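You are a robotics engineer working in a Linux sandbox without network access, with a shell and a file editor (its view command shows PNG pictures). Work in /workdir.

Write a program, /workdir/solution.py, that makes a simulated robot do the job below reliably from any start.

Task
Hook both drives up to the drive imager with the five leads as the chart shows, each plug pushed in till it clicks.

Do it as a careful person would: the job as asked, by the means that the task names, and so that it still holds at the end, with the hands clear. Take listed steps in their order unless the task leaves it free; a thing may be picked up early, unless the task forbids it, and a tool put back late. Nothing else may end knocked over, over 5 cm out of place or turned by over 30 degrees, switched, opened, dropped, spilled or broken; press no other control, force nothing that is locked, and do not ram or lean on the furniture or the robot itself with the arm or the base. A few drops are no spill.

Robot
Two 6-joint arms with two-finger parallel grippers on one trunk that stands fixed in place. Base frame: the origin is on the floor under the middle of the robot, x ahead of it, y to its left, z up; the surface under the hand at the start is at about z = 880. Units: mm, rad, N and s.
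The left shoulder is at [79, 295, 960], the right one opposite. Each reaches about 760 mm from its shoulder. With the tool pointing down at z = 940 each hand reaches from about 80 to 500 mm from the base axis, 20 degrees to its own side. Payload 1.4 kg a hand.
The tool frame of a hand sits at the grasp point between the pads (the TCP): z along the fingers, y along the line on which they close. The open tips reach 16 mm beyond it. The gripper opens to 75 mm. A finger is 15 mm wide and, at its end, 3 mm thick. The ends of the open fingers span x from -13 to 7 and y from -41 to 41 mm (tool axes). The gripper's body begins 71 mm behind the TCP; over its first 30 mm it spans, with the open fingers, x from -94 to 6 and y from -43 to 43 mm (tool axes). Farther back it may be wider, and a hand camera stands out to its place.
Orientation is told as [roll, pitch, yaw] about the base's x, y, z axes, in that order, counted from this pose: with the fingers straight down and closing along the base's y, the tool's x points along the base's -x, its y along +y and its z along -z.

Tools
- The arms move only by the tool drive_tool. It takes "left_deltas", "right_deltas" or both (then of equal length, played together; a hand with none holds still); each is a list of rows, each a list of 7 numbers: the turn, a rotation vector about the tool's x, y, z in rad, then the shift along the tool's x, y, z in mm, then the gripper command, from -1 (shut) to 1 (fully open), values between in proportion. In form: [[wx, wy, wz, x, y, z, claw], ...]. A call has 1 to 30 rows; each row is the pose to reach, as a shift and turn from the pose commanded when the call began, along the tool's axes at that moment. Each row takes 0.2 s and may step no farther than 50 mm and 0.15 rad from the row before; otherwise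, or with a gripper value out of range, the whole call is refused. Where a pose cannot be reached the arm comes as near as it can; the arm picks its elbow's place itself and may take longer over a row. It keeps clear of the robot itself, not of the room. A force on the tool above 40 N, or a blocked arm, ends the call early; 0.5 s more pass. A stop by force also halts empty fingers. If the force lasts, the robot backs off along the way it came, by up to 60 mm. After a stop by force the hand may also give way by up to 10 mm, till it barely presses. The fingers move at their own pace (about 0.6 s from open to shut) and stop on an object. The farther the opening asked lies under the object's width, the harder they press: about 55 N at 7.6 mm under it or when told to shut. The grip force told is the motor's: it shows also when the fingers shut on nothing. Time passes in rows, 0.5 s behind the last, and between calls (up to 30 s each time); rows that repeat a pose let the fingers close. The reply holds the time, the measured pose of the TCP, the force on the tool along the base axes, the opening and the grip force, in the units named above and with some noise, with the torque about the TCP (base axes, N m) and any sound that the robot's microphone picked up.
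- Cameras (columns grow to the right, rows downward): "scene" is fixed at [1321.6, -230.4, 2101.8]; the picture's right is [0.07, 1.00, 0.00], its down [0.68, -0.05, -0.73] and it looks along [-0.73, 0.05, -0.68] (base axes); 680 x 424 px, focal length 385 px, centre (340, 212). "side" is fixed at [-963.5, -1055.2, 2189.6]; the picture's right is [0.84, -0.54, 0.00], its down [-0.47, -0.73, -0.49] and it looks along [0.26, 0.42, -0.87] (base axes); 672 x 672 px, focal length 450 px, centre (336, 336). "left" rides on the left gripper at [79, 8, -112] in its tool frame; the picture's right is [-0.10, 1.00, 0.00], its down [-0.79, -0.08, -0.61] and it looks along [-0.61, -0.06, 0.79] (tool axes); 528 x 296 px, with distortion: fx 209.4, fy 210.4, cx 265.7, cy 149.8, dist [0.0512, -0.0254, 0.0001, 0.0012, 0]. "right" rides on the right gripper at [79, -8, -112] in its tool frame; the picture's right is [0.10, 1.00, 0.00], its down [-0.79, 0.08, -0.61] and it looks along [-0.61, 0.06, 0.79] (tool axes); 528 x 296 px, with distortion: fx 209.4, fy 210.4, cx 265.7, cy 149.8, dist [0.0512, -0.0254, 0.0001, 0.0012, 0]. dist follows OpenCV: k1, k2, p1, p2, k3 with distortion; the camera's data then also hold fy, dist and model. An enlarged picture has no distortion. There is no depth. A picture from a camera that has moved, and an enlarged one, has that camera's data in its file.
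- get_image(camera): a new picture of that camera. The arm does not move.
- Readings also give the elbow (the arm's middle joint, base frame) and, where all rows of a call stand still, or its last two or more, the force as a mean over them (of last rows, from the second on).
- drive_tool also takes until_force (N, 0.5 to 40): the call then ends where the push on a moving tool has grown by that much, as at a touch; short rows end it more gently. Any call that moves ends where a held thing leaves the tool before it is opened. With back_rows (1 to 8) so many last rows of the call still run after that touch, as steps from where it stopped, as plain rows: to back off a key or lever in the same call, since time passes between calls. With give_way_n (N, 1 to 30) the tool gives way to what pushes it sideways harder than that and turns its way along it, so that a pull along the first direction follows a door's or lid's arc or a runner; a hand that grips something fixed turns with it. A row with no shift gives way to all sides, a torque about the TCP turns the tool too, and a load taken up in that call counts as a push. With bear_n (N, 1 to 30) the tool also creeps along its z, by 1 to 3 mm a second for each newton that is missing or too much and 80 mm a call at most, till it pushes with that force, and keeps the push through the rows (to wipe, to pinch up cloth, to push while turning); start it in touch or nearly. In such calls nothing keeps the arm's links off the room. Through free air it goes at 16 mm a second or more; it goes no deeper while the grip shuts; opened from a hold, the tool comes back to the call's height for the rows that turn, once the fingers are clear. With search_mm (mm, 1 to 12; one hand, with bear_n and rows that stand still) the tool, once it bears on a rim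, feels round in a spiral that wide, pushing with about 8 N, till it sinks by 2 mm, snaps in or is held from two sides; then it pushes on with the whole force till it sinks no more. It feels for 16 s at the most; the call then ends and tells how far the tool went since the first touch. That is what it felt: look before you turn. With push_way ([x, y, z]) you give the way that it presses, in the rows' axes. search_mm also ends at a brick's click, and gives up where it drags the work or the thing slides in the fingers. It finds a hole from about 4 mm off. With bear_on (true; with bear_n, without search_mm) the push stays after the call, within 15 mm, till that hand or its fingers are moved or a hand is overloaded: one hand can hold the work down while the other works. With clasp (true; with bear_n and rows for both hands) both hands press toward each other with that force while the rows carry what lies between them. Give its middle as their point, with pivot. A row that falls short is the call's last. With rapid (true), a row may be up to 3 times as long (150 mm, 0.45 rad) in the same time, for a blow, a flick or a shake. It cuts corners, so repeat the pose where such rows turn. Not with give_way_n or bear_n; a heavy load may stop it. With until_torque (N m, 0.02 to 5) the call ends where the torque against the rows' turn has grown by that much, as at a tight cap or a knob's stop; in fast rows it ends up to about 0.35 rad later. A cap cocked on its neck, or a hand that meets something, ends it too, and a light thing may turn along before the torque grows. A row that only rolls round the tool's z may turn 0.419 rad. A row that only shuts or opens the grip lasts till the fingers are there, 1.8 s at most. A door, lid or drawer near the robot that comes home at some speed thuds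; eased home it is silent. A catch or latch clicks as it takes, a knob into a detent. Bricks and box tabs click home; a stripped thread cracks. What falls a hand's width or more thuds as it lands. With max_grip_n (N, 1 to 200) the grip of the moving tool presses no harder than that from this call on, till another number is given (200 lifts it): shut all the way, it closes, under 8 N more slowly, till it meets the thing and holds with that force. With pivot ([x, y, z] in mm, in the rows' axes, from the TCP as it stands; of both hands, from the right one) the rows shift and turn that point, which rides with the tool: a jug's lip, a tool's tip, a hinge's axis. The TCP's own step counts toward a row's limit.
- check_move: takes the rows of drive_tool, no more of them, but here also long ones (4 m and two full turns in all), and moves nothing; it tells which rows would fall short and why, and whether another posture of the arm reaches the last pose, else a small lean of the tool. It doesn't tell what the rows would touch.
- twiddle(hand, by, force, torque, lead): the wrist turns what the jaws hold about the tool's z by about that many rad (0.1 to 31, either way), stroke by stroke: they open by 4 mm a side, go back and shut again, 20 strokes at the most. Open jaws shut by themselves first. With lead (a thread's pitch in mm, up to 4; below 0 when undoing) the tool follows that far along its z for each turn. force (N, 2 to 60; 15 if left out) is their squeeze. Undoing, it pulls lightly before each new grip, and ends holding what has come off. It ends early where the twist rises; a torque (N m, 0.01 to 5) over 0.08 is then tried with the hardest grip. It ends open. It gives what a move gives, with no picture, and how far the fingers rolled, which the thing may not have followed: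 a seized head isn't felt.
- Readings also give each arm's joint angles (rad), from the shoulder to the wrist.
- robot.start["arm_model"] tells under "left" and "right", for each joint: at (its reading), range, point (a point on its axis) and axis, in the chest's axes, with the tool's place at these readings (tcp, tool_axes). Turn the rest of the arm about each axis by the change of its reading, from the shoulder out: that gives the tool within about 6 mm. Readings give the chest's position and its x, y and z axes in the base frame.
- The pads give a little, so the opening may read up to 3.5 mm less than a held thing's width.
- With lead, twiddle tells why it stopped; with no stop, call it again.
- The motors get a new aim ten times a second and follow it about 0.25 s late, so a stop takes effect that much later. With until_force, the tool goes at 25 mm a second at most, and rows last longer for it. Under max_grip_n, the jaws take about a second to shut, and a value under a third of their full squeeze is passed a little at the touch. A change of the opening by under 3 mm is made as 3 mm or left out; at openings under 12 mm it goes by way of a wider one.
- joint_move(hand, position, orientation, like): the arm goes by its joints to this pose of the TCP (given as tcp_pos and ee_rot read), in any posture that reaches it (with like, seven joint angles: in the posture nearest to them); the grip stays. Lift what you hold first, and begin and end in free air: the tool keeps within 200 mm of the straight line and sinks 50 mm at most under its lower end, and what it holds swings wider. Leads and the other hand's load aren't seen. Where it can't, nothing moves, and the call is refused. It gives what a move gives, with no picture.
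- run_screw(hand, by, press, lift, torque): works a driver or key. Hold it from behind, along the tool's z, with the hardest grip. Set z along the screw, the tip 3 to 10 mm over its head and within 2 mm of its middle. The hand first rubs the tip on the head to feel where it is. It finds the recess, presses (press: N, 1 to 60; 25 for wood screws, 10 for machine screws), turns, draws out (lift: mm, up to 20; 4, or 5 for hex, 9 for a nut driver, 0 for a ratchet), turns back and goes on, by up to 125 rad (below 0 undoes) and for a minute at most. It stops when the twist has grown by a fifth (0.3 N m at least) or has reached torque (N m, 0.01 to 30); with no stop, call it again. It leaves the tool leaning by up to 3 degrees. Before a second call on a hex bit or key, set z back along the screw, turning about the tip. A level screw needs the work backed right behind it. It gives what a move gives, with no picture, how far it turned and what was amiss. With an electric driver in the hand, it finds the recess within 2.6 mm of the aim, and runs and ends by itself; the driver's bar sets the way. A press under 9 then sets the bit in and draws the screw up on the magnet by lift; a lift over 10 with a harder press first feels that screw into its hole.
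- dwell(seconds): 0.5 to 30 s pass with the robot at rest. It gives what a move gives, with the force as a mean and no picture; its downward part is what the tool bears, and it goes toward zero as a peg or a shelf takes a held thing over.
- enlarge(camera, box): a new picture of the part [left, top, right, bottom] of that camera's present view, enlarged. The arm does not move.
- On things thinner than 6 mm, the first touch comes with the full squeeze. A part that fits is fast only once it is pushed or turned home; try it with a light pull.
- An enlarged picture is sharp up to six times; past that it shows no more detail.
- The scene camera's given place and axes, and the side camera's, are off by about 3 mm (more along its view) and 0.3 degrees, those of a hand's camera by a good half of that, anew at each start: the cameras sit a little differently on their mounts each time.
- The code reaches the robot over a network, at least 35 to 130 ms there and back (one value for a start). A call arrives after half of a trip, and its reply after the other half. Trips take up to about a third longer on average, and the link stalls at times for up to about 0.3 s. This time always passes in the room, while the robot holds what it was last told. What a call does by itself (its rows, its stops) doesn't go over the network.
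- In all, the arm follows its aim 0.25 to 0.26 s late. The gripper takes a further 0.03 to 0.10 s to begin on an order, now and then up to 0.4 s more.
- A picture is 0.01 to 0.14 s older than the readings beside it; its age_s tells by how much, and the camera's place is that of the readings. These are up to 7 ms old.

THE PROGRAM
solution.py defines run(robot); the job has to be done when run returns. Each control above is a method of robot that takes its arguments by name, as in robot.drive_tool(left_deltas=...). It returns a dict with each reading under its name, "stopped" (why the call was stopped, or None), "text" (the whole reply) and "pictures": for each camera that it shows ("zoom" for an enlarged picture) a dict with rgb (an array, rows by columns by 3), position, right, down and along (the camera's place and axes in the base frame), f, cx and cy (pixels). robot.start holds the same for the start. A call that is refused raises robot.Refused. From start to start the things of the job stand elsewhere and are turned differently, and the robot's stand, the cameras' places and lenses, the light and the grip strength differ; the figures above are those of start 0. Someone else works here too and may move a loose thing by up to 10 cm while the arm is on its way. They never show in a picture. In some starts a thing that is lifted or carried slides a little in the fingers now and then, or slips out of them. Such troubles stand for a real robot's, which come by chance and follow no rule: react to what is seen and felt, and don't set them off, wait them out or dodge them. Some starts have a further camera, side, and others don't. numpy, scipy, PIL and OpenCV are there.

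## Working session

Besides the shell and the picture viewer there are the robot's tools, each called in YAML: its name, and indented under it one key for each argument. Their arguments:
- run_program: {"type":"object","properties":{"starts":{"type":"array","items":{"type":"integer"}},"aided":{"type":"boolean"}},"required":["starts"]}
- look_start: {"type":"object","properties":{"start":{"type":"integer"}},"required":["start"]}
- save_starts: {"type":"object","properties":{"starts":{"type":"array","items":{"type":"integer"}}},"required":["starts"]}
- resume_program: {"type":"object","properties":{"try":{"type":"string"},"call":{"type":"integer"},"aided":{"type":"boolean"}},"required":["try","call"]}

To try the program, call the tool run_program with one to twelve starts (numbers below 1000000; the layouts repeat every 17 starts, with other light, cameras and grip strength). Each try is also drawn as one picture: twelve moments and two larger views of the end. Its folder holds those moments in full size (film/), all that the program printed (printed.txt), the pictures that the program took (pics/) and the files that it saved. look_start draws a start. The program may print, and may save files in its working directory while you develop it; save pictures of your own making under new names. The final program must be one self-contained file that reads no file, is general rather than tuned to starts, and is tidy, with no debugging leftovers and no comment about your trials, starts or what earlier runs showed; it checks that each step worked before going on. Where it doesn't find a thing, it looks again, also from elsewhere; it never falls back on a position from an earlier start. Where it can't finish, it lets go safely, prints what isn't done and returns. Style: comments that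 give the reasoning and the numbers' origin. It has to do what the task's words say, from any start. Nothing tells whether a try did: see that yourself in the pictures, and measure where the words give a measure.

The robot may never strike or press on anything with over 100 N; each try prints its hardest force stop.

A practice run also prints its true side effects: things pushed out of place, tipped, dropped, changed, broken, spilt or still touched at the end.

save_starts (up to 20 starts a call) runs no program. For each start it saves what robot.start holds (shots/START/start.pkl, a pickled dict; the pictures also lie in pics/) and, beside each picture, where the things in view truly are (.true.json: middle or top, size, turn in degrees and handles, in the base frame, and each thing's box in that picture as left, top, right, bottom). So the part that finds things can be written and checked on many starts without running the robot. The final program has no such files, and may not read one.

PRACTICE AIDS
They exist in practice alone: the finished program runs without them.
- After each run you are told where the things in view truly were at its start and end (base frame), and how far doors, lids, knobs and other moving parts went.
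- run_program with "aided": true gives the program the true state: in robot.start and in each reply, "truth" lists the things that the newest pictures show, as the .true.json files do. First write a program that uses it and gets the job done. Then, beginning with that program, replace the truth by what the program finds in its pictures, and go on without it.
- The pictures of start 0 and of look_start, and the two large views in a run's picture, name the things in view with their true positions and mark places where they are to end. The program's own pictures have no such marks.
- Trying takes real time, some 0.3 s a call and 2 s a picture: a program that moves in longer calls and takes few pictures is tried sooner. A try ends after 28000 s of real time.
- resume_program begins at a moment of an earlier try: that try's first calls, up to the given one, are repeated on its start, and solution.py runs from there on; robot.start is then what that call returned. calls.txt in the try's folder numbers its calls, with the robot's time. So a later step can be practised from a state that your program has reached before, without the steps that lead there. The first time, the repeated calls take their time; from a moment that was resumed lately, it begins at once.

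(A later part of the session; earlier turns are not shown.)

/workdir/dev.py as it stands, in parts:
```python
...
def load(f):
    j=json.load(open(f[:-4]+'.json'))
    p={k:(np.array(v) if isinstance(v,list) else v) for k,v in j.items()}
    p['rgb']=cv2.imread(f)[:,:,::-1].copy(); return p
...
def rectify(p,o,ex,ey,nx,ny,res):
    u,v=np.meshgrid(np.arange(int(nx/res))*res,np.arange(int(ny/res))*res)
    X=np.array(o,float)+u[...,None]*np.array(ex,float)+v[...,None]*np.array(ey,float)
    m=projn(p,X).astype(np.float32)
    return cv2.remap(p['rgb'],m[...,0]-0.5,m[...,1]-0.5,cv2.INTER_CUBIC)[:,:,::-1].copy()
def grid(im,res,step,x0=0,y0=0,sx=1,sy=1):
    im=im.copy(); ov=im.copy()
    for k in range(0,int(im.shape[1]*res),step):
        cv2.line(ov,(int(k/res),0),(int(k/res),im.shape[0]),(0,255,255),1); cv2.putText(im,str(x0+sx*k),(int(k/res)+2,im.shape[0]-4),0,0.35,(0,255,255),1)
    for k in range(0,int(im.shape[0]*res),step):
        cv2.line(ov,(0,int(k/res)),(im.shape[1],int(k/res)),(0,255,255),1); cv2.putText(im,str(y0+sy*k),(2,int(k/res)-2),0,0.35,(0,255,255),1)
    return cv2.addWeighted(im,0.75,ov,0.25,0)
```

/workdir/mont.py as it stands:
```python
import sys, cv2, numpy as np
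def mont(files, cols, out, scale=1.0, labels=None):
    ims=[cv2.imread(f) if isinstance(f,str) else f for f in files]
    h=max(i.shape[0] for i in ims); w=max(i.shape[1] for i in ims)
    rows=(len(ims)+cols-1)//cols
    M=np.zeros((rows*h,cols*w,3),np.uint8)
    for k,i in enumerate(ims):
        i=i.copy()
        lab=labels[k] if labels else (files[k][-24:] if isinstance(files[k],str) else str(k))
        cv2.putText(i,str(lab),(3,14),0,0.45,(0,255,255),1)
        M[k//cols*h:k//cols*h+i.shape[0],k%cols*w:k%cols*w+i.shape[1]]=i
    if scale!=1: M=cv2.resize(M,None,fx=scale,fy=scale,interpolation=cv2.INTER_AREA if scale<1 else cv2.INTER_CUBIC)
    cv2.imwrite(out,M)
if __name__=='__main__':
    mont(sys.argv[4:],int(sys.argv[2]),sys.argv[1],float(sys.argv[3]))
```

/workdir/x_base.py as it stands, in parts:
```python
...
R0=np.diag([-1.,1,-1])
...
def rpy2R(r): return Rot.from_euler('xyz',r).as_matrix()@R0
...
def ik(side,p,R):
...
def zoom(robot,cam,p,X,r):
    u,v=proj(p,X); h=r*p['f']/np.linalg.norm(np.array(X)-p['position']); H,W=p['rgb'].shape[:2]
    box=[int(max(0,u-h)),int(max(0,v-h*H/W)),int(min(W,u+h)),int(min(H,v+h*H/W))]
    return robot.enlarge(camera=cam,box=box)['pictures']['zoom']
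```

View /workdir/v/a.png

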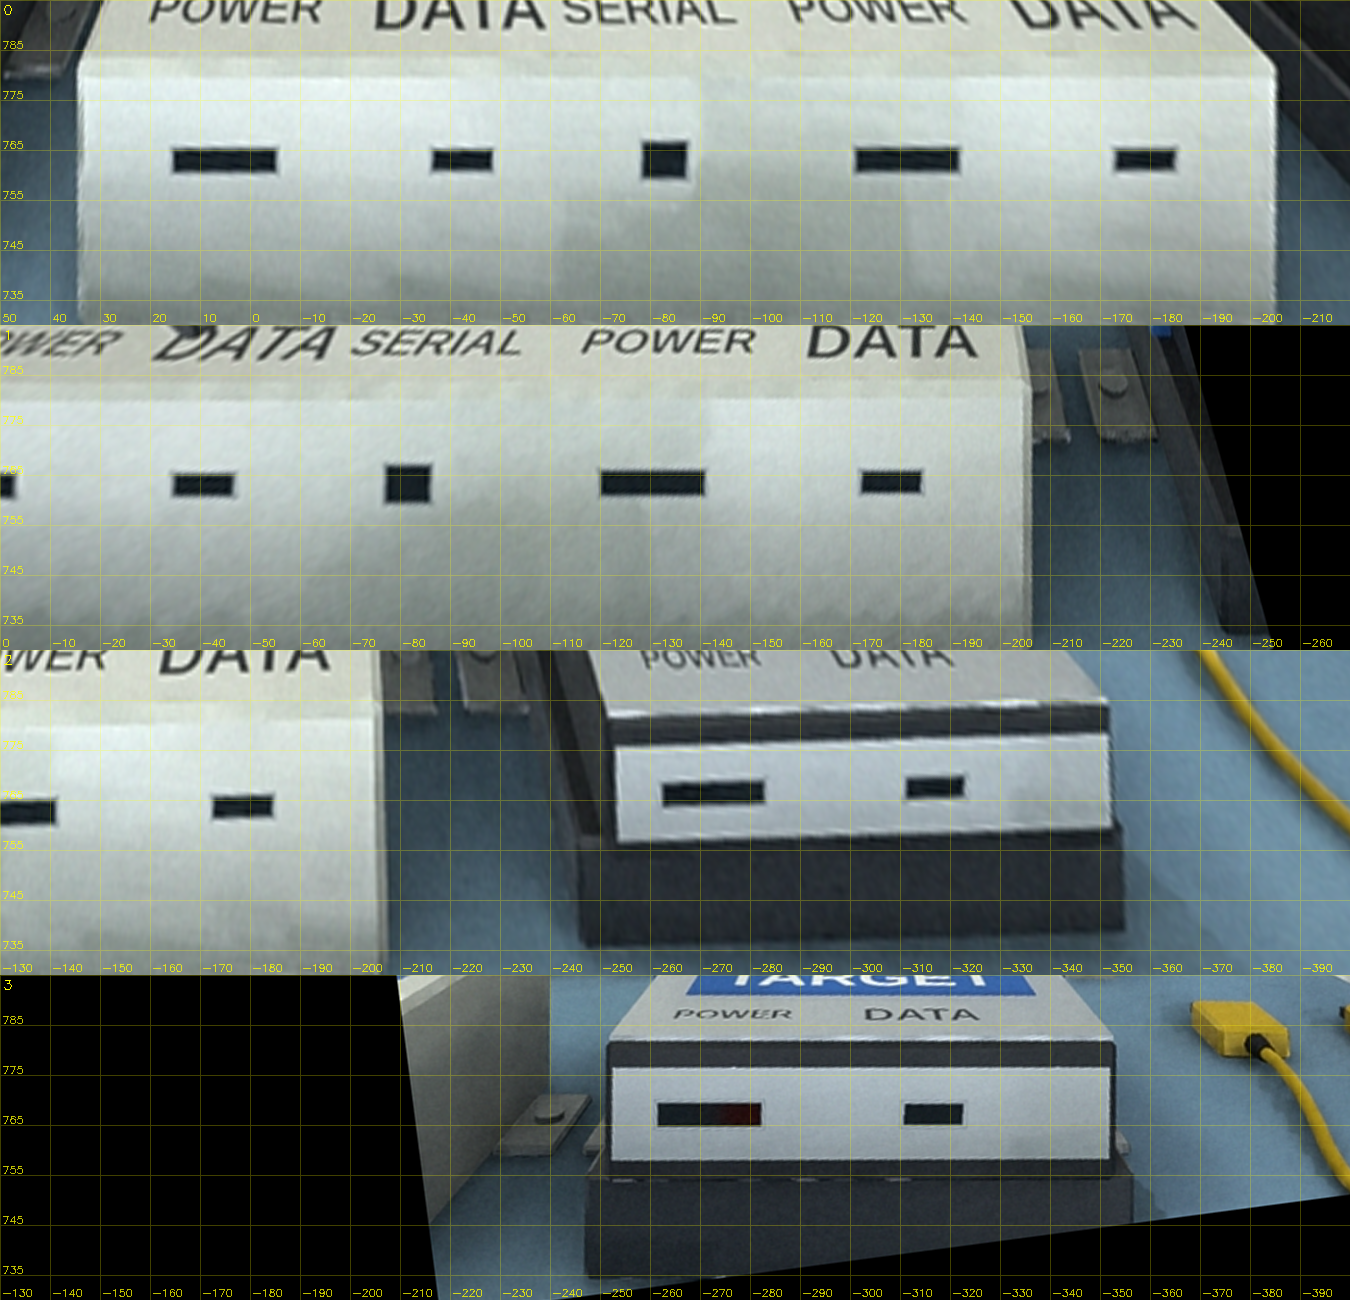

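```bash
cd /workdir; cat > ba.py <<'E'
from dev import *
from scipy.optimize import least_squares
from scipy.ndimage import map_coordinates, gaussian_filter
from scipy.spatial.transform import Rotation as Rot
from scipy.sparse import lil_matrix
# rects: plane ('x' front: u=y, v=z | 'z' top: u=y, v=x), level, u0,u1,v0,v1, sign(+1 dark inside), sides used
par=dict(Hi=50,zi=30,Hd=46,zd=31,xd=0,xp=-0.3,ys=215,yt=-215,
 pw=20.6,ph=4.6,dw=12,dh=4.4,sw=9,sh=7.4,i0=90,i1=42,i2=2,i3=-46,i4=-94,s0=30,s1=-8,s2=-39,t0=30,t1=-14,
 a0=112,a1=-17,a2=-23,a3=-111,av0=23,av1=42.5,b0=-37,b1=-108,bv0=57,bv1=82,c0=40,c1=-40,cv0=23,cv1=47.5,plw=49.5,pl0=21.5,pl1=40.5,fw=120,fz=0,dtw=50.8)
names=list(par)
def rects(p):
    R=[]
    def hole(x,y,z,k): w,h=p[k+'w']/2,p[k+'h']/2; R.append(('x',x,y-w,y+w,z-h,z+h,1,'lrbt'))
    for i,k in enumerate('pdspd'): hole(0,p[f'i{i}'],p['zi'],k)
    for i,k in enumerate('pds'): hole(p['xp'],p['ys']+p[f's{i}'],p['zd'],k)
    for i,k in enumerate('pd'): hole(p['xp'],p['yt']+p[f't{i}'],p['zd'],k)
    R.append(('z',p['Hi'],p['a1'],p['a0'],p['av0'],p['av1'],1,'lrbt'))
    R.append(('z',p['Hi'],p['a3'],p['a2'],p['av0'],p['av1'],1,'lrbt'))
    R.append(('z',p['Hi'],p['b1'],p['b0'],p['bv0'],p['bv1'],1,'lrbt'))
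    for y in (p['ys'],p['yt']):
        R.append(('z',p['Hd'],y+p['c1'],y+p['c0'],p['cv0'],p['cv1'],1,'lrbt'))
        R.append(('x',p['xp'],y-p['plw'],y+p['plw'],p['pl0'],p['pl1'],-1,'bt'))
        R.append(('z',p['Hd'],y-p['dtw'],y+p['dtw'],p['xd'],55,-1,'b'))
    R.append(('x',0,-110,110,p['fz'],40,-1,'b'))
    return R
BASE=rects(par)
def pts(p):
    P=[];N=[];S=[];I=[]
    for i,((pl,l,u0,u1,v0,v1,s,sd),b) in enumerate(zip(rects(p),BASE)):
        for side in sd:
            L=b[3]-b[2] if side in 'bt' else b[5]-b[4]
            n=max(3,int(L/4)); t=0.15+0.7*np.arange(n)/(n-1) if L<30 else 0.04+0.92*np.arange(n)/(n-1)
            if side in 'bt': u=u0+t*(u1-u0); v=0*t+(v0 if side=='b' else v1); d=(1,0); inn=(0,1 if side=='b' else -1)
            else: v=v0+t*(v1-v0); u=0*t+(u0 if side=='l' else u1); d=(0,1); inn=(1 if side=='l' else -1,0)
            f=(lambda u,v,l:np.stack([l+0*u,u,v],-1)) if pl=='x' else (lambda u,v,l:np.stack([v,u,l+0*u],-1))
            P.append(f(u,v,l)); N.append(np.tile(np.r_[f(np.array(d[0]*1.),np.array(d[1]*1.),0),f(np.array(inn[0]*1.),np.array(inn[1]*1.),0)],(n,1))); S+= [s]*n; I+=[i]*n
    return np.vstack(P),np.vstack(N),np.array(S),np.array(I)
def pr(p,c,X):
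    d=Rot.from_rotvec(c[:3]).apply(X-c[3:]); return np.c_[p['cx']+p['f']*d[:,0]/d[:,2],p['cy']+p['f']*d[:,1]/d[:,2]],d[:,2]
def normals(p,c,P,N):
    uv,z=pr(p,c,P); t=pr(p,c,P+N[:,:3]*.1)[0]-uv; i=pr(p,c,P+N[:,3:]*.1)[0]-uv
    n=np.c_[-t[:,1],t[:,0]]; n/=np.linalg.norm(n,axis=1)[:,None]; n*=np.sign((n*i).sum(1))[:,None]
    ok=(z>20)&(uv[:,0]>3)&(uv[:,1]>3)&(uv[:,0]<p['g'].shape[1]-3)&(uv[:,1]<p['g'].shape[0]-3)
    return uv,n,ok
def meas(p,c,P,N,S,reach):
    uv,n,ok=normals(p,c,P,N)
    o=np.arange(-reach-1,reach+1.1,.5)
    q=uv[:,None]+n[:,None]*o[None,:,None]-0.5
    pf=map_coordinates(p['g'],[q[...,1],q[...,0]],order=1,mode='nearest')
    g=(pf[:,:-2]-pf[:,2:])*S[:,None]; o=o[1:-1]
    k=np.clip((g*np.exp(-.5*(o/reach)**2)).argmax(1),1,len(o)-2); r=np.arange(len(k))
    a,b,cc=g[r,k-1],g[r,k],g[r,k+1]
    off=o[k]+.5*np.clip(.5*(a-cc)/np.minimum(a-2*b+cc,-1e-6),-1,1)
    ok&=b>8
    return ok,uv+n*off[:,None],n
def coarse(p,c,P,N,S):
    g=gaussian_filter(p['g'],2.5); gy,gx=np.gradient(g); best=(-1,)
    H,W=g.shape; Rc=Rot.from_rotvec(c[:3])
    for roll in np.radians(np.arange(-6,7,1.5)):
      for dz in (-15,0,15):
        cc=np.r_[(Rot.from_rotvec([0,0,roll])*Rc).as_rotvec(),c[3:]+Rc.inv().apply([0,0,dz])]
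        uv,n,ok=normals(p,cc,P,N); z=pr(p,cc,P)[1]; ok=(z>20)&(abs(uv[:,0]-W/2)<W/2+40)&(abs(uv[:,1]-H/2)<H/2+40)
        dx,dy=np.meshgrid(np.arange(-75,76,3),np.arange(-75,76,3)); 
        u=(uv[ok,0,None]+dx.ravel()).astype(int); v=(uv[ok,1,None]+dy.ravel()).astype(int); ins=(u>=0)&(u<W)&(v>=0)&(v<H); u=u.clip(0,W-1); v=v.clip(0,H-1)
        sc=(np.clip(-(gx[v,u]*n[ok,0,None]+gy[v,u]*n[ok,1,None])*S[ok,None],-6,6)*ins).sum(0); k=sc.argmax()
        if sc[k]>best[0]: best=(sc[k],cc,uv[ok]+[dx.ravel()[k],dy.ravel()[k]],ok)
    _,cc,uv,ok=best
    return least_squares(lambda x:np.r_[(pr(p,x,P[ok])[0]-uv).ravel(),(x-c)*[30,30,30,.2,.2,.2]],cc).x
if __name__=='__main__':
    fs=sorted(glob.glob('runs/006_start2/pics/*zoom.png'))[:21]+sorted(glob.glob('runs/005_start2/pics/*zoom.png'))
    V=[load(f) for f in fs]; C=[]; O=np.array([527,-84.5,740])
    P,N,S,I=pts(par)
    for p in V:
        p['g']=gaussian_filter(p['rgb'].min(2).astype(float),0.7)
        c=np.r_[Rot.from_matrix([p['right'],p['down'],p['along']]).as_rotvec(),p['position']-O]; p['c0']=c
        c=coarse(p,c,P,N,S)
        for reach in (10,6,4,3):
            ok,q,n=meas(p,c,P,N,S,reach)
            c=least_squares(lambda x:np.r_[((pr(p,x,P[ok])[0]-q[ok])*n[ok]).sum(1),(x-p['c0'])*[5,5,5,.05,.05,.05]],c,loss='cauchy',f_scale=reach/4).x
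        C.append(c)
    pickle.dump((fs,V,C),open('ba0.pkl','wb'))
    ims=[]
    for p,c in zip(V,C):
        im=p['rgb'][:,:,::-1].copy(); uv,n,ok=normals(p,c,P,N)
        for u in uv[ok]: cv2.circle(im,(int(u[0]),int(u[1])),2,(0,255,0),-1)
        ims.append(im)
    mont(ims,6,'v/a.png',0.6)
E
python3 ba.py
```

```text
(no output)
```

View /workdir/v/a.png

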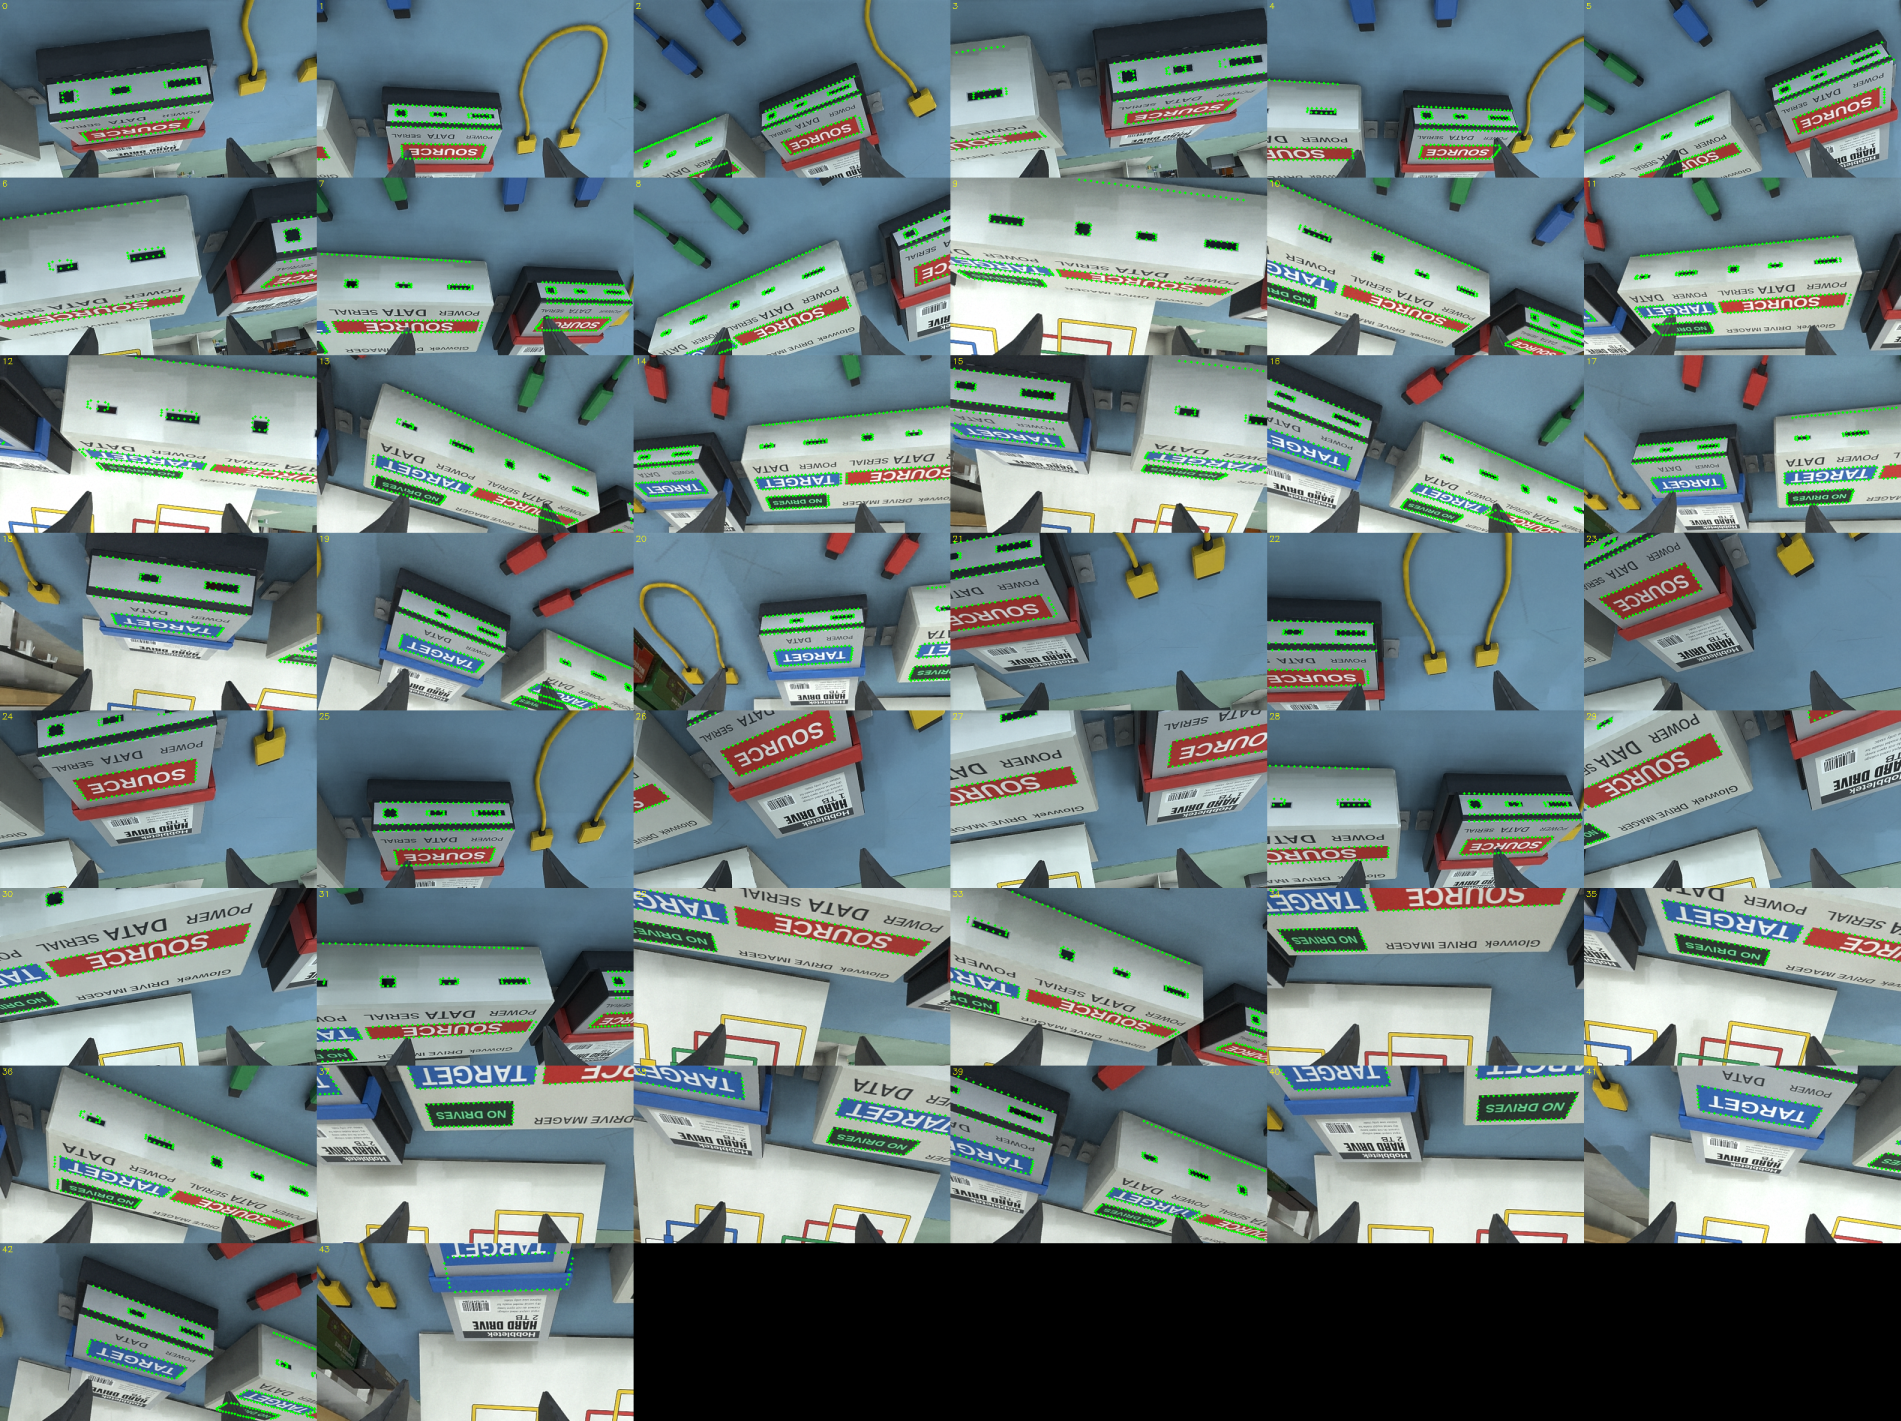

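```bash
cd /workdir; cat > ba2.py <<'E'
from ba import *
fs,V,C=pickle.load(open('ba0.pkl','rb'))
keep=[i for i in range(len(V)) if i not in (43,)]
V=[V[i] for i in keep]; C=np.array([C[i] for i in keep]); fs=[fs[i] for i in keep]
free=[n for n in names if n not in ('fz','fw','dtw','plw','a0','a3')]
par['a0']=111; par['a3']=-111
x=np.array([par[n] for n in free],float)
def mk(x): return dict(par,**dict(zip(free,x)))
for reach in (12,10,8,8,6,6,4,4,3,3,2.5,2.5):
    P,N,S,I=pts(mk(x)); M=[meas(p,c,P,N,S,reach) for p,c in zip(V,C)]
    for it in range(4):
        P=pts(mk(x))[0]; dP=[(pts(mk(x+np.eye(len(x))[j]*.01))[0]-P)/.01 for j in range(len(x))]; dP=np.stack(dP,-1)
        n=len(x)+6*len(V); H=np.eye(n)*1e-3; g=np.zeros(n); allr=[]
        for i,(p,c,(ok,q,nn)) in enumerate(zip(V,C,M)):
            f=lambda c,P:((pr(p,c,P[ok])[0]-q[ok])*nn[ok]).sum(1)
            r=f(c,P); Jc=np.stack([(f(c+np.eye(6)[j]*1e-5,P)-r)/1e-5 for j in range(6)],-1)
            JP=np.stack([(f(c,P+np.eye(3)[j]*1e-4)-r)/1e-4 for j in range(3)],-1)
            J=np.c_[np.einsum('ni,nij->nj',JP,dP[ok]),Jc]; w=1/(1+(r/(reach/6))**2)
            idx=np.r_[np.arange(len(x)),len(x)+6*i+np.arange(6)]
            H[np.ix_(idx,idx)]+=J.T@(J*w[:,None]); g[idx]+=J.T@(w*r); allr.append(r)
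            pw=np.array([1,1,1,.01,.01,.01])**2; H[idx[-6:],idx[-6:]]+=pw; g[idx[-6:]]+=pw*(c-p['c0'])
        d=-np.linalg.solve(H,g); x+=d[:len(x)]; C+=d[len(x):].reshape(-1,6)
    print(reach,np.median(abs(np.concatenate(allr))).round(3),end=' | ')
print({k:round(float(v),2) for k,v in mk(x).items()})
for f,p,c,r in zip(fs,V,C,allr):
    print(f[5:8],f[-12:-9],len(r),np.median(abs(r)).round(2),np.round(c[3:]-p['c0'][3:],1),np.round(np.degrees((Rot.from_rotvec(c[:3]).inv()*Rot.from_rotvec(p['c0'][:3])).as_rotvec()),1))
pickle.dump((fs,V,C,mk(x)),open('ba1.pkl','wb'))
E
python3 ba2.py
```

```text
12 0.149 | 10 0.117 | 8 0.097 | 8 0.096 | 6 0.09 | 6 0.089 | 4 0.086 | 4 0.085 | 3 0.081 | 3 0.08 | 2.5 0.079 | 2.5 0.08 | {'Hi': 52.11, 'zi': 33.74, 'Hd': 48.98, 'zd': 33.71, 'xd': -0.14, 'xp': 0.06, 'ys': 223.61, 'yt': -207.04, 'pw': 20.4, 'ph': 4.69, 'dw': 11.73, 'dh': 4.22, 'sw': 8.73, 'sh': 7.22, 'i0': 90.02, 'i1': 43.0, 'i2': 2.96, 'i3': -45.08, 'i4': -92.1, 's0': 25.79, 's1': -13.35, 's2': -46.44, 't0': 21.81, 't1': -22.28, 'a0': 111.0, 'a1': -17.73, 'a2': -23.68, 'a3': -111.0, 'av0': 24.93, 'av1': 43.89, 'b0': -38.0, 'b1': -108.71, 'bv0': 57.6, 'bv1': 83.08, 'c0': 31.76, 'c1': -48.3, 'cv0': 23.74, 'cv1': 49.45, 'plw': 49.5, 'pl0': 24.79, 'pl1': 43.09, 'fw': 120.0, 'fz': 0.0, 'dtw': 50.8}
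006 005 163 0.18 [ 3.8 12.4 -3.8] [ 3.4  4.1 -1. ]
006 007 166 0.08 [ 2.7  9.7 -2.2] [ 2.7  3.9 -1.5]
006 009 253 0.11 [ 4.5  7.5 -0.9] [ 2.4  3.4 -1.6]
006 012 217 0.16 [ 5.6 14.5 -5.2] [ 4.1  3.7 -0.9]
006 014 225 0.07 [ 3.7 11.2 -3.1] [ 3.3  3.7 -1.6]
006 016 324 0.09 [ 5.7  9.1 -1.5] [ 3.   3.1 -1.7]
006 019 182 0.1 [ 7.5 16.7 -6.8] [ 4.6  3.3 -1. ]
006 021 313 0.07 [ 4.8 13.1 -4.9] [ 3.8  3.4 -1.6]
006 023 274 0.06 [ 6.8 10.3 -2.4] [ 3.6  3.  -1.7]
006 027 238 0.1 [-2.8 -3.1 -0.9] [-2.2 -0.8  2.4]
006 029 361 0.06 [-1.4  0.3 -3.6] [-1.1 -1.7  3.4]
006 032 289 0.07 [-4.5 -3.3 -4.2] [-0.6 -0.7  3.4]
006 034 217 0.09 [-3.  -2.3 -0.1] [-2.3 -1.   2.6]
006 036 281 0.07 [-0.6 -0.3 -3. ] [-1.2 -1.8  3.4]
006 039 389 0.08 [-4.4 -3.4 -3.9] [-0.7 -0.8  3.4]
006 041 260 0.15 [-2.7 -3.1  0.9] [-2.5 -1.   2.6]
006 043 377 0.08 [ 0.  -1.5 -2.6] [-1.4 -1.9  3.3]
006 046 309 0.08 [-3.9 -4.3 -3.5] [-0.9 -1.1  3.4]
006 048 176 0.17 [-2.5 -4.5  2. ] [-2.7 -1.   2.6]
006 050 289 0.08 [ 0.3 -2.1 -2.3] [-1.7 -2.1  3.3]
006 053 206 0.09 [-4.1 -4.7 -3.4] [-1.2 -1.2  3.4]
005 005 97 0.1 [ 2.6  9.3 -3.7] [ 2.2  4.  -1.1]
005 007 123 0.11 [ 2.6 10.4 -1.1] [ 2.   4.5 -1.4]
005 009 96 0.22 [ 3.1  5.9 -2.2] [ 1.8  3.7 -1.5]
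005 011 129 0.1 [ 3.7 11.  -4.9] [ 3.   3.9 -1.1]
005 014 159 0.08 [ 3.6 11.4 -1.9] [ 2.8  4.3 -1.3]
005 016 72 0.06 [ 5.4  8.  -1.7] [ 2.5  4.1 -1.6]
005 018 96 0.04 [ 5.4 13.1 -4.9] [ 3.9  3.6 -1.2]
005 020 253 0.09 [ 5.4 14.1 -4.2] [ 3.6  3.7 -1.3]
005 023 100 0.07 [ 6.1 10.5 -3.8] [ 3.2  3.7 -1.7]
005 025 130 0.06 [ 6.3 14.7 -6.6] [ 4.4  3.3 -1.5]
005 027 240 0.07 [ 6.1 16.5 -6. ] [ 4.1  3.3 -1.3]
005 031 138 0.05 [-2.3 -2.5 -1.4] [-2.1 -0.9  2.7]
005 033 276 0.07 [-1.4 -0.1 -3. ] [-1.4 -1.6  3.3]
005 036 114 0.05 [-3.5 -1.6 -2.4] [-1.4 -0.3  3.2]
005 038 134 0.06 [-2.3 -1.8 -1.2] [-2.2 -1.2  2.8]
005 040 291 0.07 [-0.8 -1.  -2.1] [-1.6 -1.8  3.2]
005 042 104 0.05 [-2.8 -3.  -2.8] [-1.5 -0.6  3.1]
005 045 119 0.05 [-1.9 -3.2  0.1] [-2.3 -1.2  2.8]
005 047 321 0.07 [-0.2 -1.4 -1.6] [-1.8 -1.9  3.2]
005 049 95 0.06 [-2.7 -3.6 -1.9] [-1.7 -0.5  3.1]
005 051 87 0.06 [-1.7 -4.2  0.1] [-2.5 -1.4  2.8]
005 054 258 0.08 [ 0.2 -3.  -1.3] [-2.  -1.9  3.2]
```

```bash
cd /workdir; python3 - <<'E'
from ba import *
fs,V,C,par=pickle.load(open('ba1.pkl','rb'))
O=np.array([527,-84.5,740])
def cam(n):
    i=[k for k,f in enumerate(fs) if n in f][0]; R=Rot.from_rotvec(C[i][:3]).as_matrix()
    return dict(V[i],position=C[i][3:]+O,right=R[0],down=R[1],along=R[2])
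ims=[]
for n,c,yaw in (('006_start2/pics/043',(495,-220),-26),('006_start2/pics/050',(495,-220),-26),('006_start2/pics/036',(474,-99),15),('006_start2/pics/023',(474,-99),15),('005_start2/pics/005',(616,243),16),('005_start2/pics/009',(616,243),16)):
    a=np.radians(yaw); ex=np.array([np.cos(a),np.sin(a),0]); ey=np.array([np.sin(a),-np.cos(a),0])
    for z in (751,747.5):
        ims.append(grid(rectify(cam(n),np.r_[c,z]-30*ex-20*ey,ex,ey,60,40,0.125),0.125,5,-30,-20))
mont(ims,4,'v/a.png')
E
```

```text
(no output)
```

View /workdir/v/a.png

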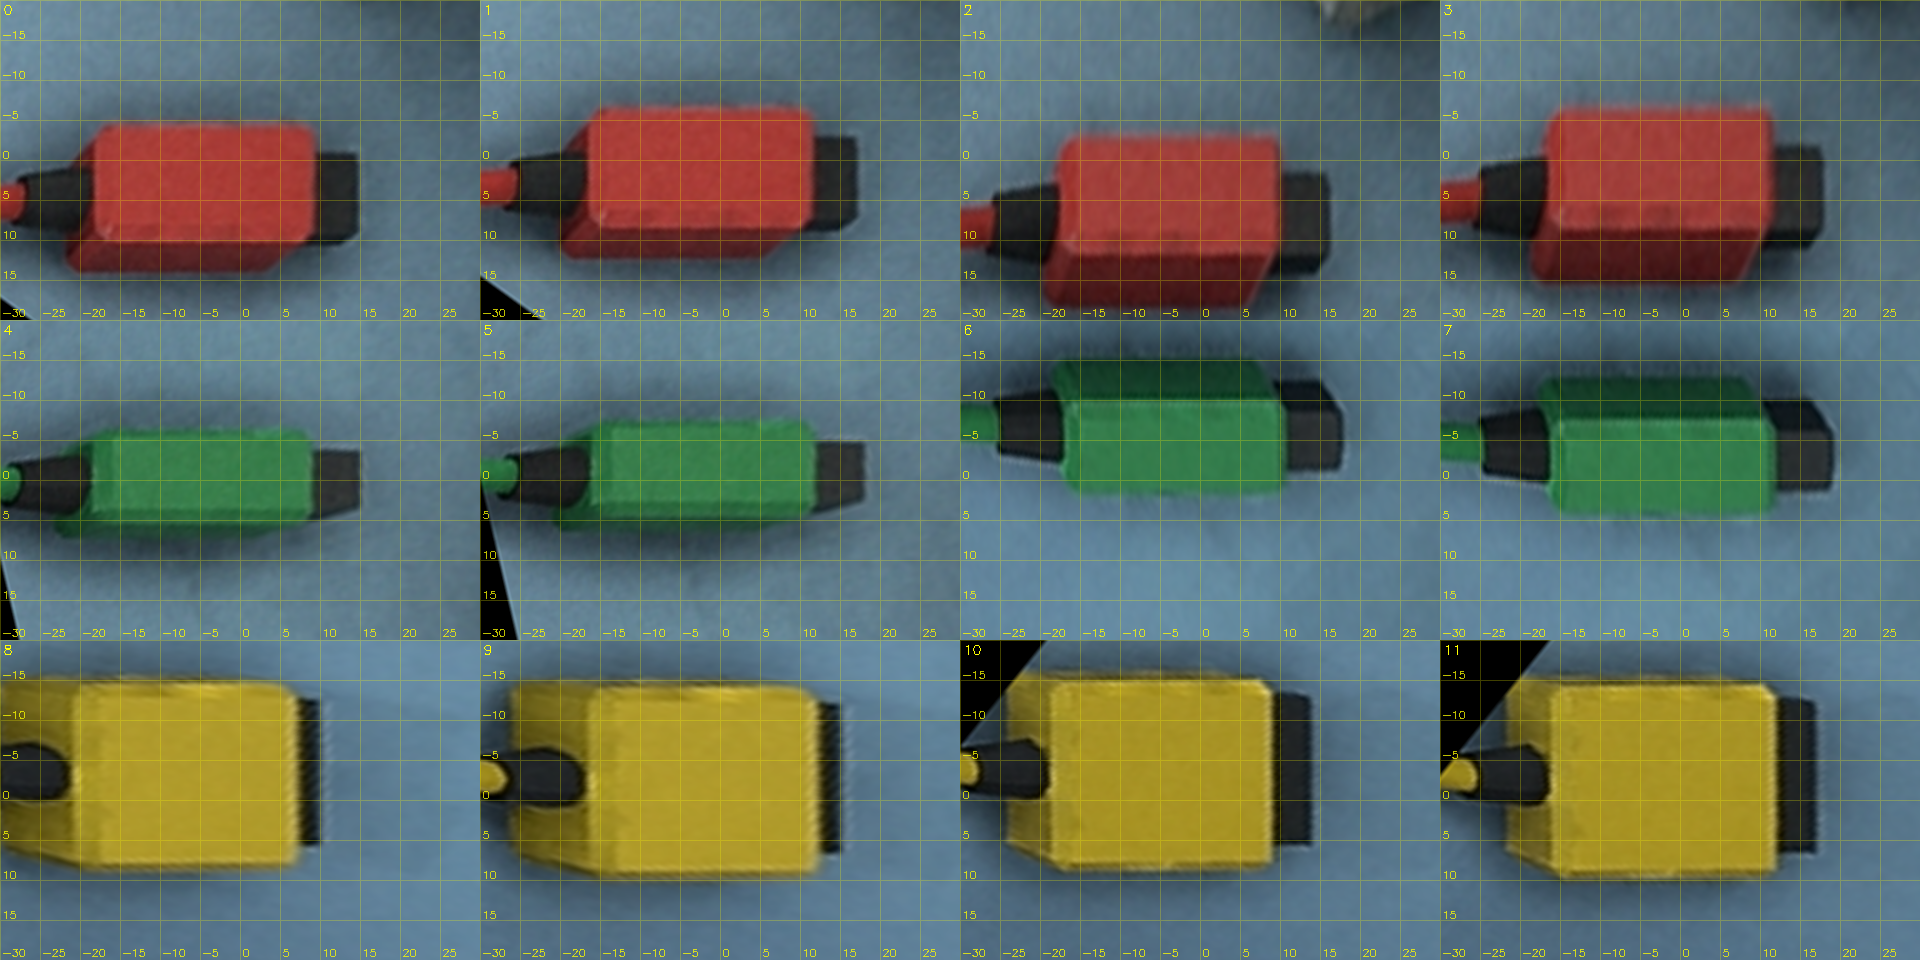

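```bash
cd /workdir; cat > cal.py <<'E'
from ba import *
from x_base import ik,R0,rpy2R
fs,V,C,par=pickle.load(open('ba1.pkl','rb'))
def Rx(a): return Rot.from_euler('x',a).as_matrix()
def Ry(a): return Rot.from_euler('y',a).as_matrix()
def Rz(a): return Rot.from_euler('z',a).as_matrix()
def fk(s,q):
    B=Rz(-s*q[0]); a=q[1]; b=a+q[2]-0.24; c=b+q[3]
    W=np.array([60,300*s,960])+B@np.array([20+264*np.sin(a)+252.3*np.sin(b)+74*np.sin(c),0,264*np.cos(a)+252.3*np.cos(b)+74*np.cos(c)])
    R=B@Ry(c-np.pi)@Rx(s*(q[4]-np.pi/2))@Rz(s*q[5])@R0
    return W+166.6*R[:,2]+43.6*R[:,0],R
if __name__=='__main__':
  st=pickle.load(open('shots/2/start.pkl','rb'))
  for side,s in (('left',1),('right',-1)):
    M=[]
    for k in range(17):
        d=pickle.load(open(f'shots/{k}/start.pkl','rb')); m=d['arm_model'][side]; p=d['pictures'][side]
        R=np.array(m['tool_axes']).T; t=np.array(m['tcp'])+[0,0,960]
        Rc=np.array([p['right'],p['down'],p['along']]).T
        M.append(np.r_[R.T@(p['position']-t),Rot.from_matrix(R.T@Rc).as_rotvec()])
        if k<3: print(np.round(fk(s,np.delete(m['at'],2))[0]-t,2),np.round(Rot.from_matrix(fk(s,np.delete(m['at'],2))[1].T@R).as_rotvec(),4),p['f'],p['cx'],p['cy'])
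    M=np.array(M); print(side,M.mean(0).round(4),M.std(0).round(4))
    mt,mR=M.mean(0)[:3],Rot.from_rotvec(M.mean(0)[3:]).as_matrix()
    D=[]
    for f,p,c in zip(fs,V,C):
        if (c[3:]-p['c0'][3:])[1]*s<2*s: continue
        Rc=np.array([p['right'],p['down'],p['along']]).T; R=Rc@mR.T; t=p['position']-R@mt
        D.append((ik(side,t,R)[0],c[3:]+[527,-84.5,743.7],Rot.from_rotvec(c[:3]).as_matrix().T))
    def res(x,w):
        r=[]
        for q,pc,Rc in D:
            t,R=fk(s,q+x[:6]); e=x[6:9]+t+R@(mt+x[9:12])-pc; a=Rot.from_matrix(R@Rot.from_rotvec(x[12:15]).as_matrix()@mR@Rc.T).as_rotvec()
            r+=[*e,*(a*200)]
        return np.r_[r,x/w]
    w=np.r_[[.05]*6,[10]*3,[1.5]*3,[.004]*3]
    o=least_squares(res,np.zeros(15),args=(w,)); r=o.fun[:-15].reshape(-1,6)
    print(len(D),np.degrees(o.x[:6]).round(2),o.x[6:12].round(1),np.degrees(o.x[12:]).round(2)); print('rms mm',r[:,:3].std(0).round(2),'deg',np.degrees(r[:,3:].std(0)/200).round(2))
E
python3 cal.py
```

```text
[ 57.33 -13.44  -3.37] [-0.0553  0.2336  0.0009] 209.4 265.7 149.8
[ 53.23 -24.99  -2.8 ] [-0.1026  0.2168  0.0013] 209.4 265.7 149.8
[ 48.89 -32.42  -1.54] [-0.134   0.1992  0.0005] 209.4 265.7 149.8
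left [  78.8014    7.6149 -111.334    -0.4964   -0.547     1.6017] [0.5811 0.3741 0.1932 0.0008 0.0008 0.0009]
20 [-0.32  1.11  0.03 16.96  0.06 -1.96] [10.2  1.5  8.9 -0.6 -1.6  4. ] [ 0.09 -0.08  0.09]
rms mm [0.74 0.94 0.65] deg [0.12 0.18 0.11]
[ 43.04 -39.48  -0.78] [-0.1628  0.1764 -0.0005] 209.4 265.7 149.8
[42.22 40.41 -0.97] [ 0.1666  0.1727 -0.0003] 209.4 265.7 149.8
[56.71 15.61 -3.66] [0.0641 0.2313 0.0009] 209.4 265.7 149.8
right [  79.0101   -7.8361 -112.5112   -0.5336   -0.4834    1.4156] [0.342  0.3788 0.1179 0.0007 0.0008 0.001 ]
23 [ 0.06  0.38  0.23 11.85 -0.21 -3.66] [-9.8  2.2  6.1 -2.1  1.   2.8] [ 0.06 -0.04 -0.07]
rms mm [0.36 0.56 0.48] deg [0.08 0.14 0.09]
```

```bash
cd /workdir; sed -i 's/c=b+q\[3\]/c=a+q[2]+q[3]/' cal.py; python3 cal.py; python3 - <<'E'
from cal import *
import json
# noise of the readings against the pictures' camera poses
for side,s in (('left',1),('right',-1)):
    M=[]
    for k in range(17):
        d=pickle.load(open(f'shots/{k}/start.pkl','rb')); m=d['arm_model'][side]; p=d['pictures'][side]
        t,R=fk(s,np.delete(m['at'],2)); Rc=np.array([p['right'],p['down'],p['along']]).T
        t2,R2=np.array(d[side+'_tcp_pos']),rpy2R(d[side+'_ee_rot'])
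        M.append(np.r_[R.T@(p['position']-t),R2.T@(p['position']-t2),t2-t,np.degrees(Rot.from_matrix(R.T@R2).as_rotvec()),p['f'],p['cx'],p['cy'],p['fy']])
    M=np.array(M); print(M.mean(0).round(2),'\n',M.std(0).round(2))
E
```

```text
[ 0.48 -0.   -0.35] [0.0001 0.0001 0.0001] 209.4 265.7 149.8
[ 0.48 -0.06 -0.42] [ 0.0001 -0.0001  0.0001] 209.4 265.7 149.8
[ 0.49 -0.01 -0.28] [0.     0.0001 0.    ] 209.4 265.7 149.8
left [  78.8014    7.6149 -111.334    -0.4964   -0.547     1.6017] [0.5811 0.3741 0.1932 0.0008 0.0008 0.0009]
20 [-0.35  1.09 -0.11  3.41  0.06 -1.98] [ 9.9  1.2  7.9 -0.8 -1.4  4. ] [ 0.12 -0.11  0.08]
rms mm [0.71 0.94 0.66] deg [0.12 0.19 0.11]
[ 0.4  -0.01 -0.3 ] [-0.0001 -0.     -0.0001] 209.4 265.7 149.8
[ 0.51 -0.03 -0.33] [-0.0001  0.     -0.    ] 209.4 265.7 149.8
[ 0.44  0.06 -0.33] [ 0.0001  0.     -0.0001] 209.4 265.7 149.8
right [  79.0101   -7.8361 -112.5112   -0.5336   -0.4834    1.4156] [0.342  0.3788 0.1179 0.0007 0.0008 0.001 ]
23 [ 0.05  0.36  0.14 -1.77 -0.2  -3.66] [-9.9  2.2  5.4 -2.3  1.1  2.7] [ 0.05 -0.06 -0.07]
rms mm [0.34 0.54 0.49] deg [0.08 0.14 0.09]
[ 7.9260e+01  7.6300e+00 -1.1168e+02  7.8880e+01  7.6900e+00 -1.1133e+02
 -4.0000e-01 -6.0000e-02  3.4000e-01 -0.0000e+00  1.0000e-02  1.0000e-02
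  2.0940e+02  2.6570e+02  1.4980e+02  2.1040e+02] 
 [0.57 0.39 0.18 0.62 0.39 0.22 0.1  0.14 0.12 0.02 0.03 0.04 0.   0.
 0.   0.  ]
[ 7.9470e+01 -7.8500e+00 -1.1285e+02  7.8970e+01 -7.7400e+00 -1.1248e+02
 -5.1000e-01 -9.0000e-02  3.6000e-01 -1.0000e-02  1.0000e-02  0.0000e+00
  2.0940e+02  2.6570e+02  1.4980e+02  2.1040e+02] 
 [0.35 0.4  0.13 0.39 0.39 0.17 0.14 0.07 0.13 0.03 0.04 0.04 0.   0.
 0.   0.  ]
```

```bash
cd /workdir; python3 - <<'E'
from cal import *
ims=[]
for f in ('runs/002_start2/pics/005_zoom.png','runs/003_start2/pics/006_zoom.png'):
    p=load(f); Rc=np.array([p['right'],p['down'],p['along']]).T
    mR=Rot.from_rotvec([-0.4964,-0.547,1.6017]).as_matrix(); R=Rc@mR.T; t=p['position']-R@np.array([79.2,7.6,-111.7])
    for y in (37.5,-37.5):
        ims.append(grid(rectify(p,t+R@np.array([30,y,-60]),-R[:,0],R[:,2],100,90,0.2),0.2,10,30,-60,-1,1))
mont(ims,4,'v/a.png')
im=cv2.imread('runs/003_start2/pics/008_zoom.png')[200:400,90:360]; im2=cv2.imread('runs/003_start2/pics/015_zoom.png')[200:400,130:400]
mont([im,im2],2,'v/b.png',2.5)
E
```

```text
(no output)
```

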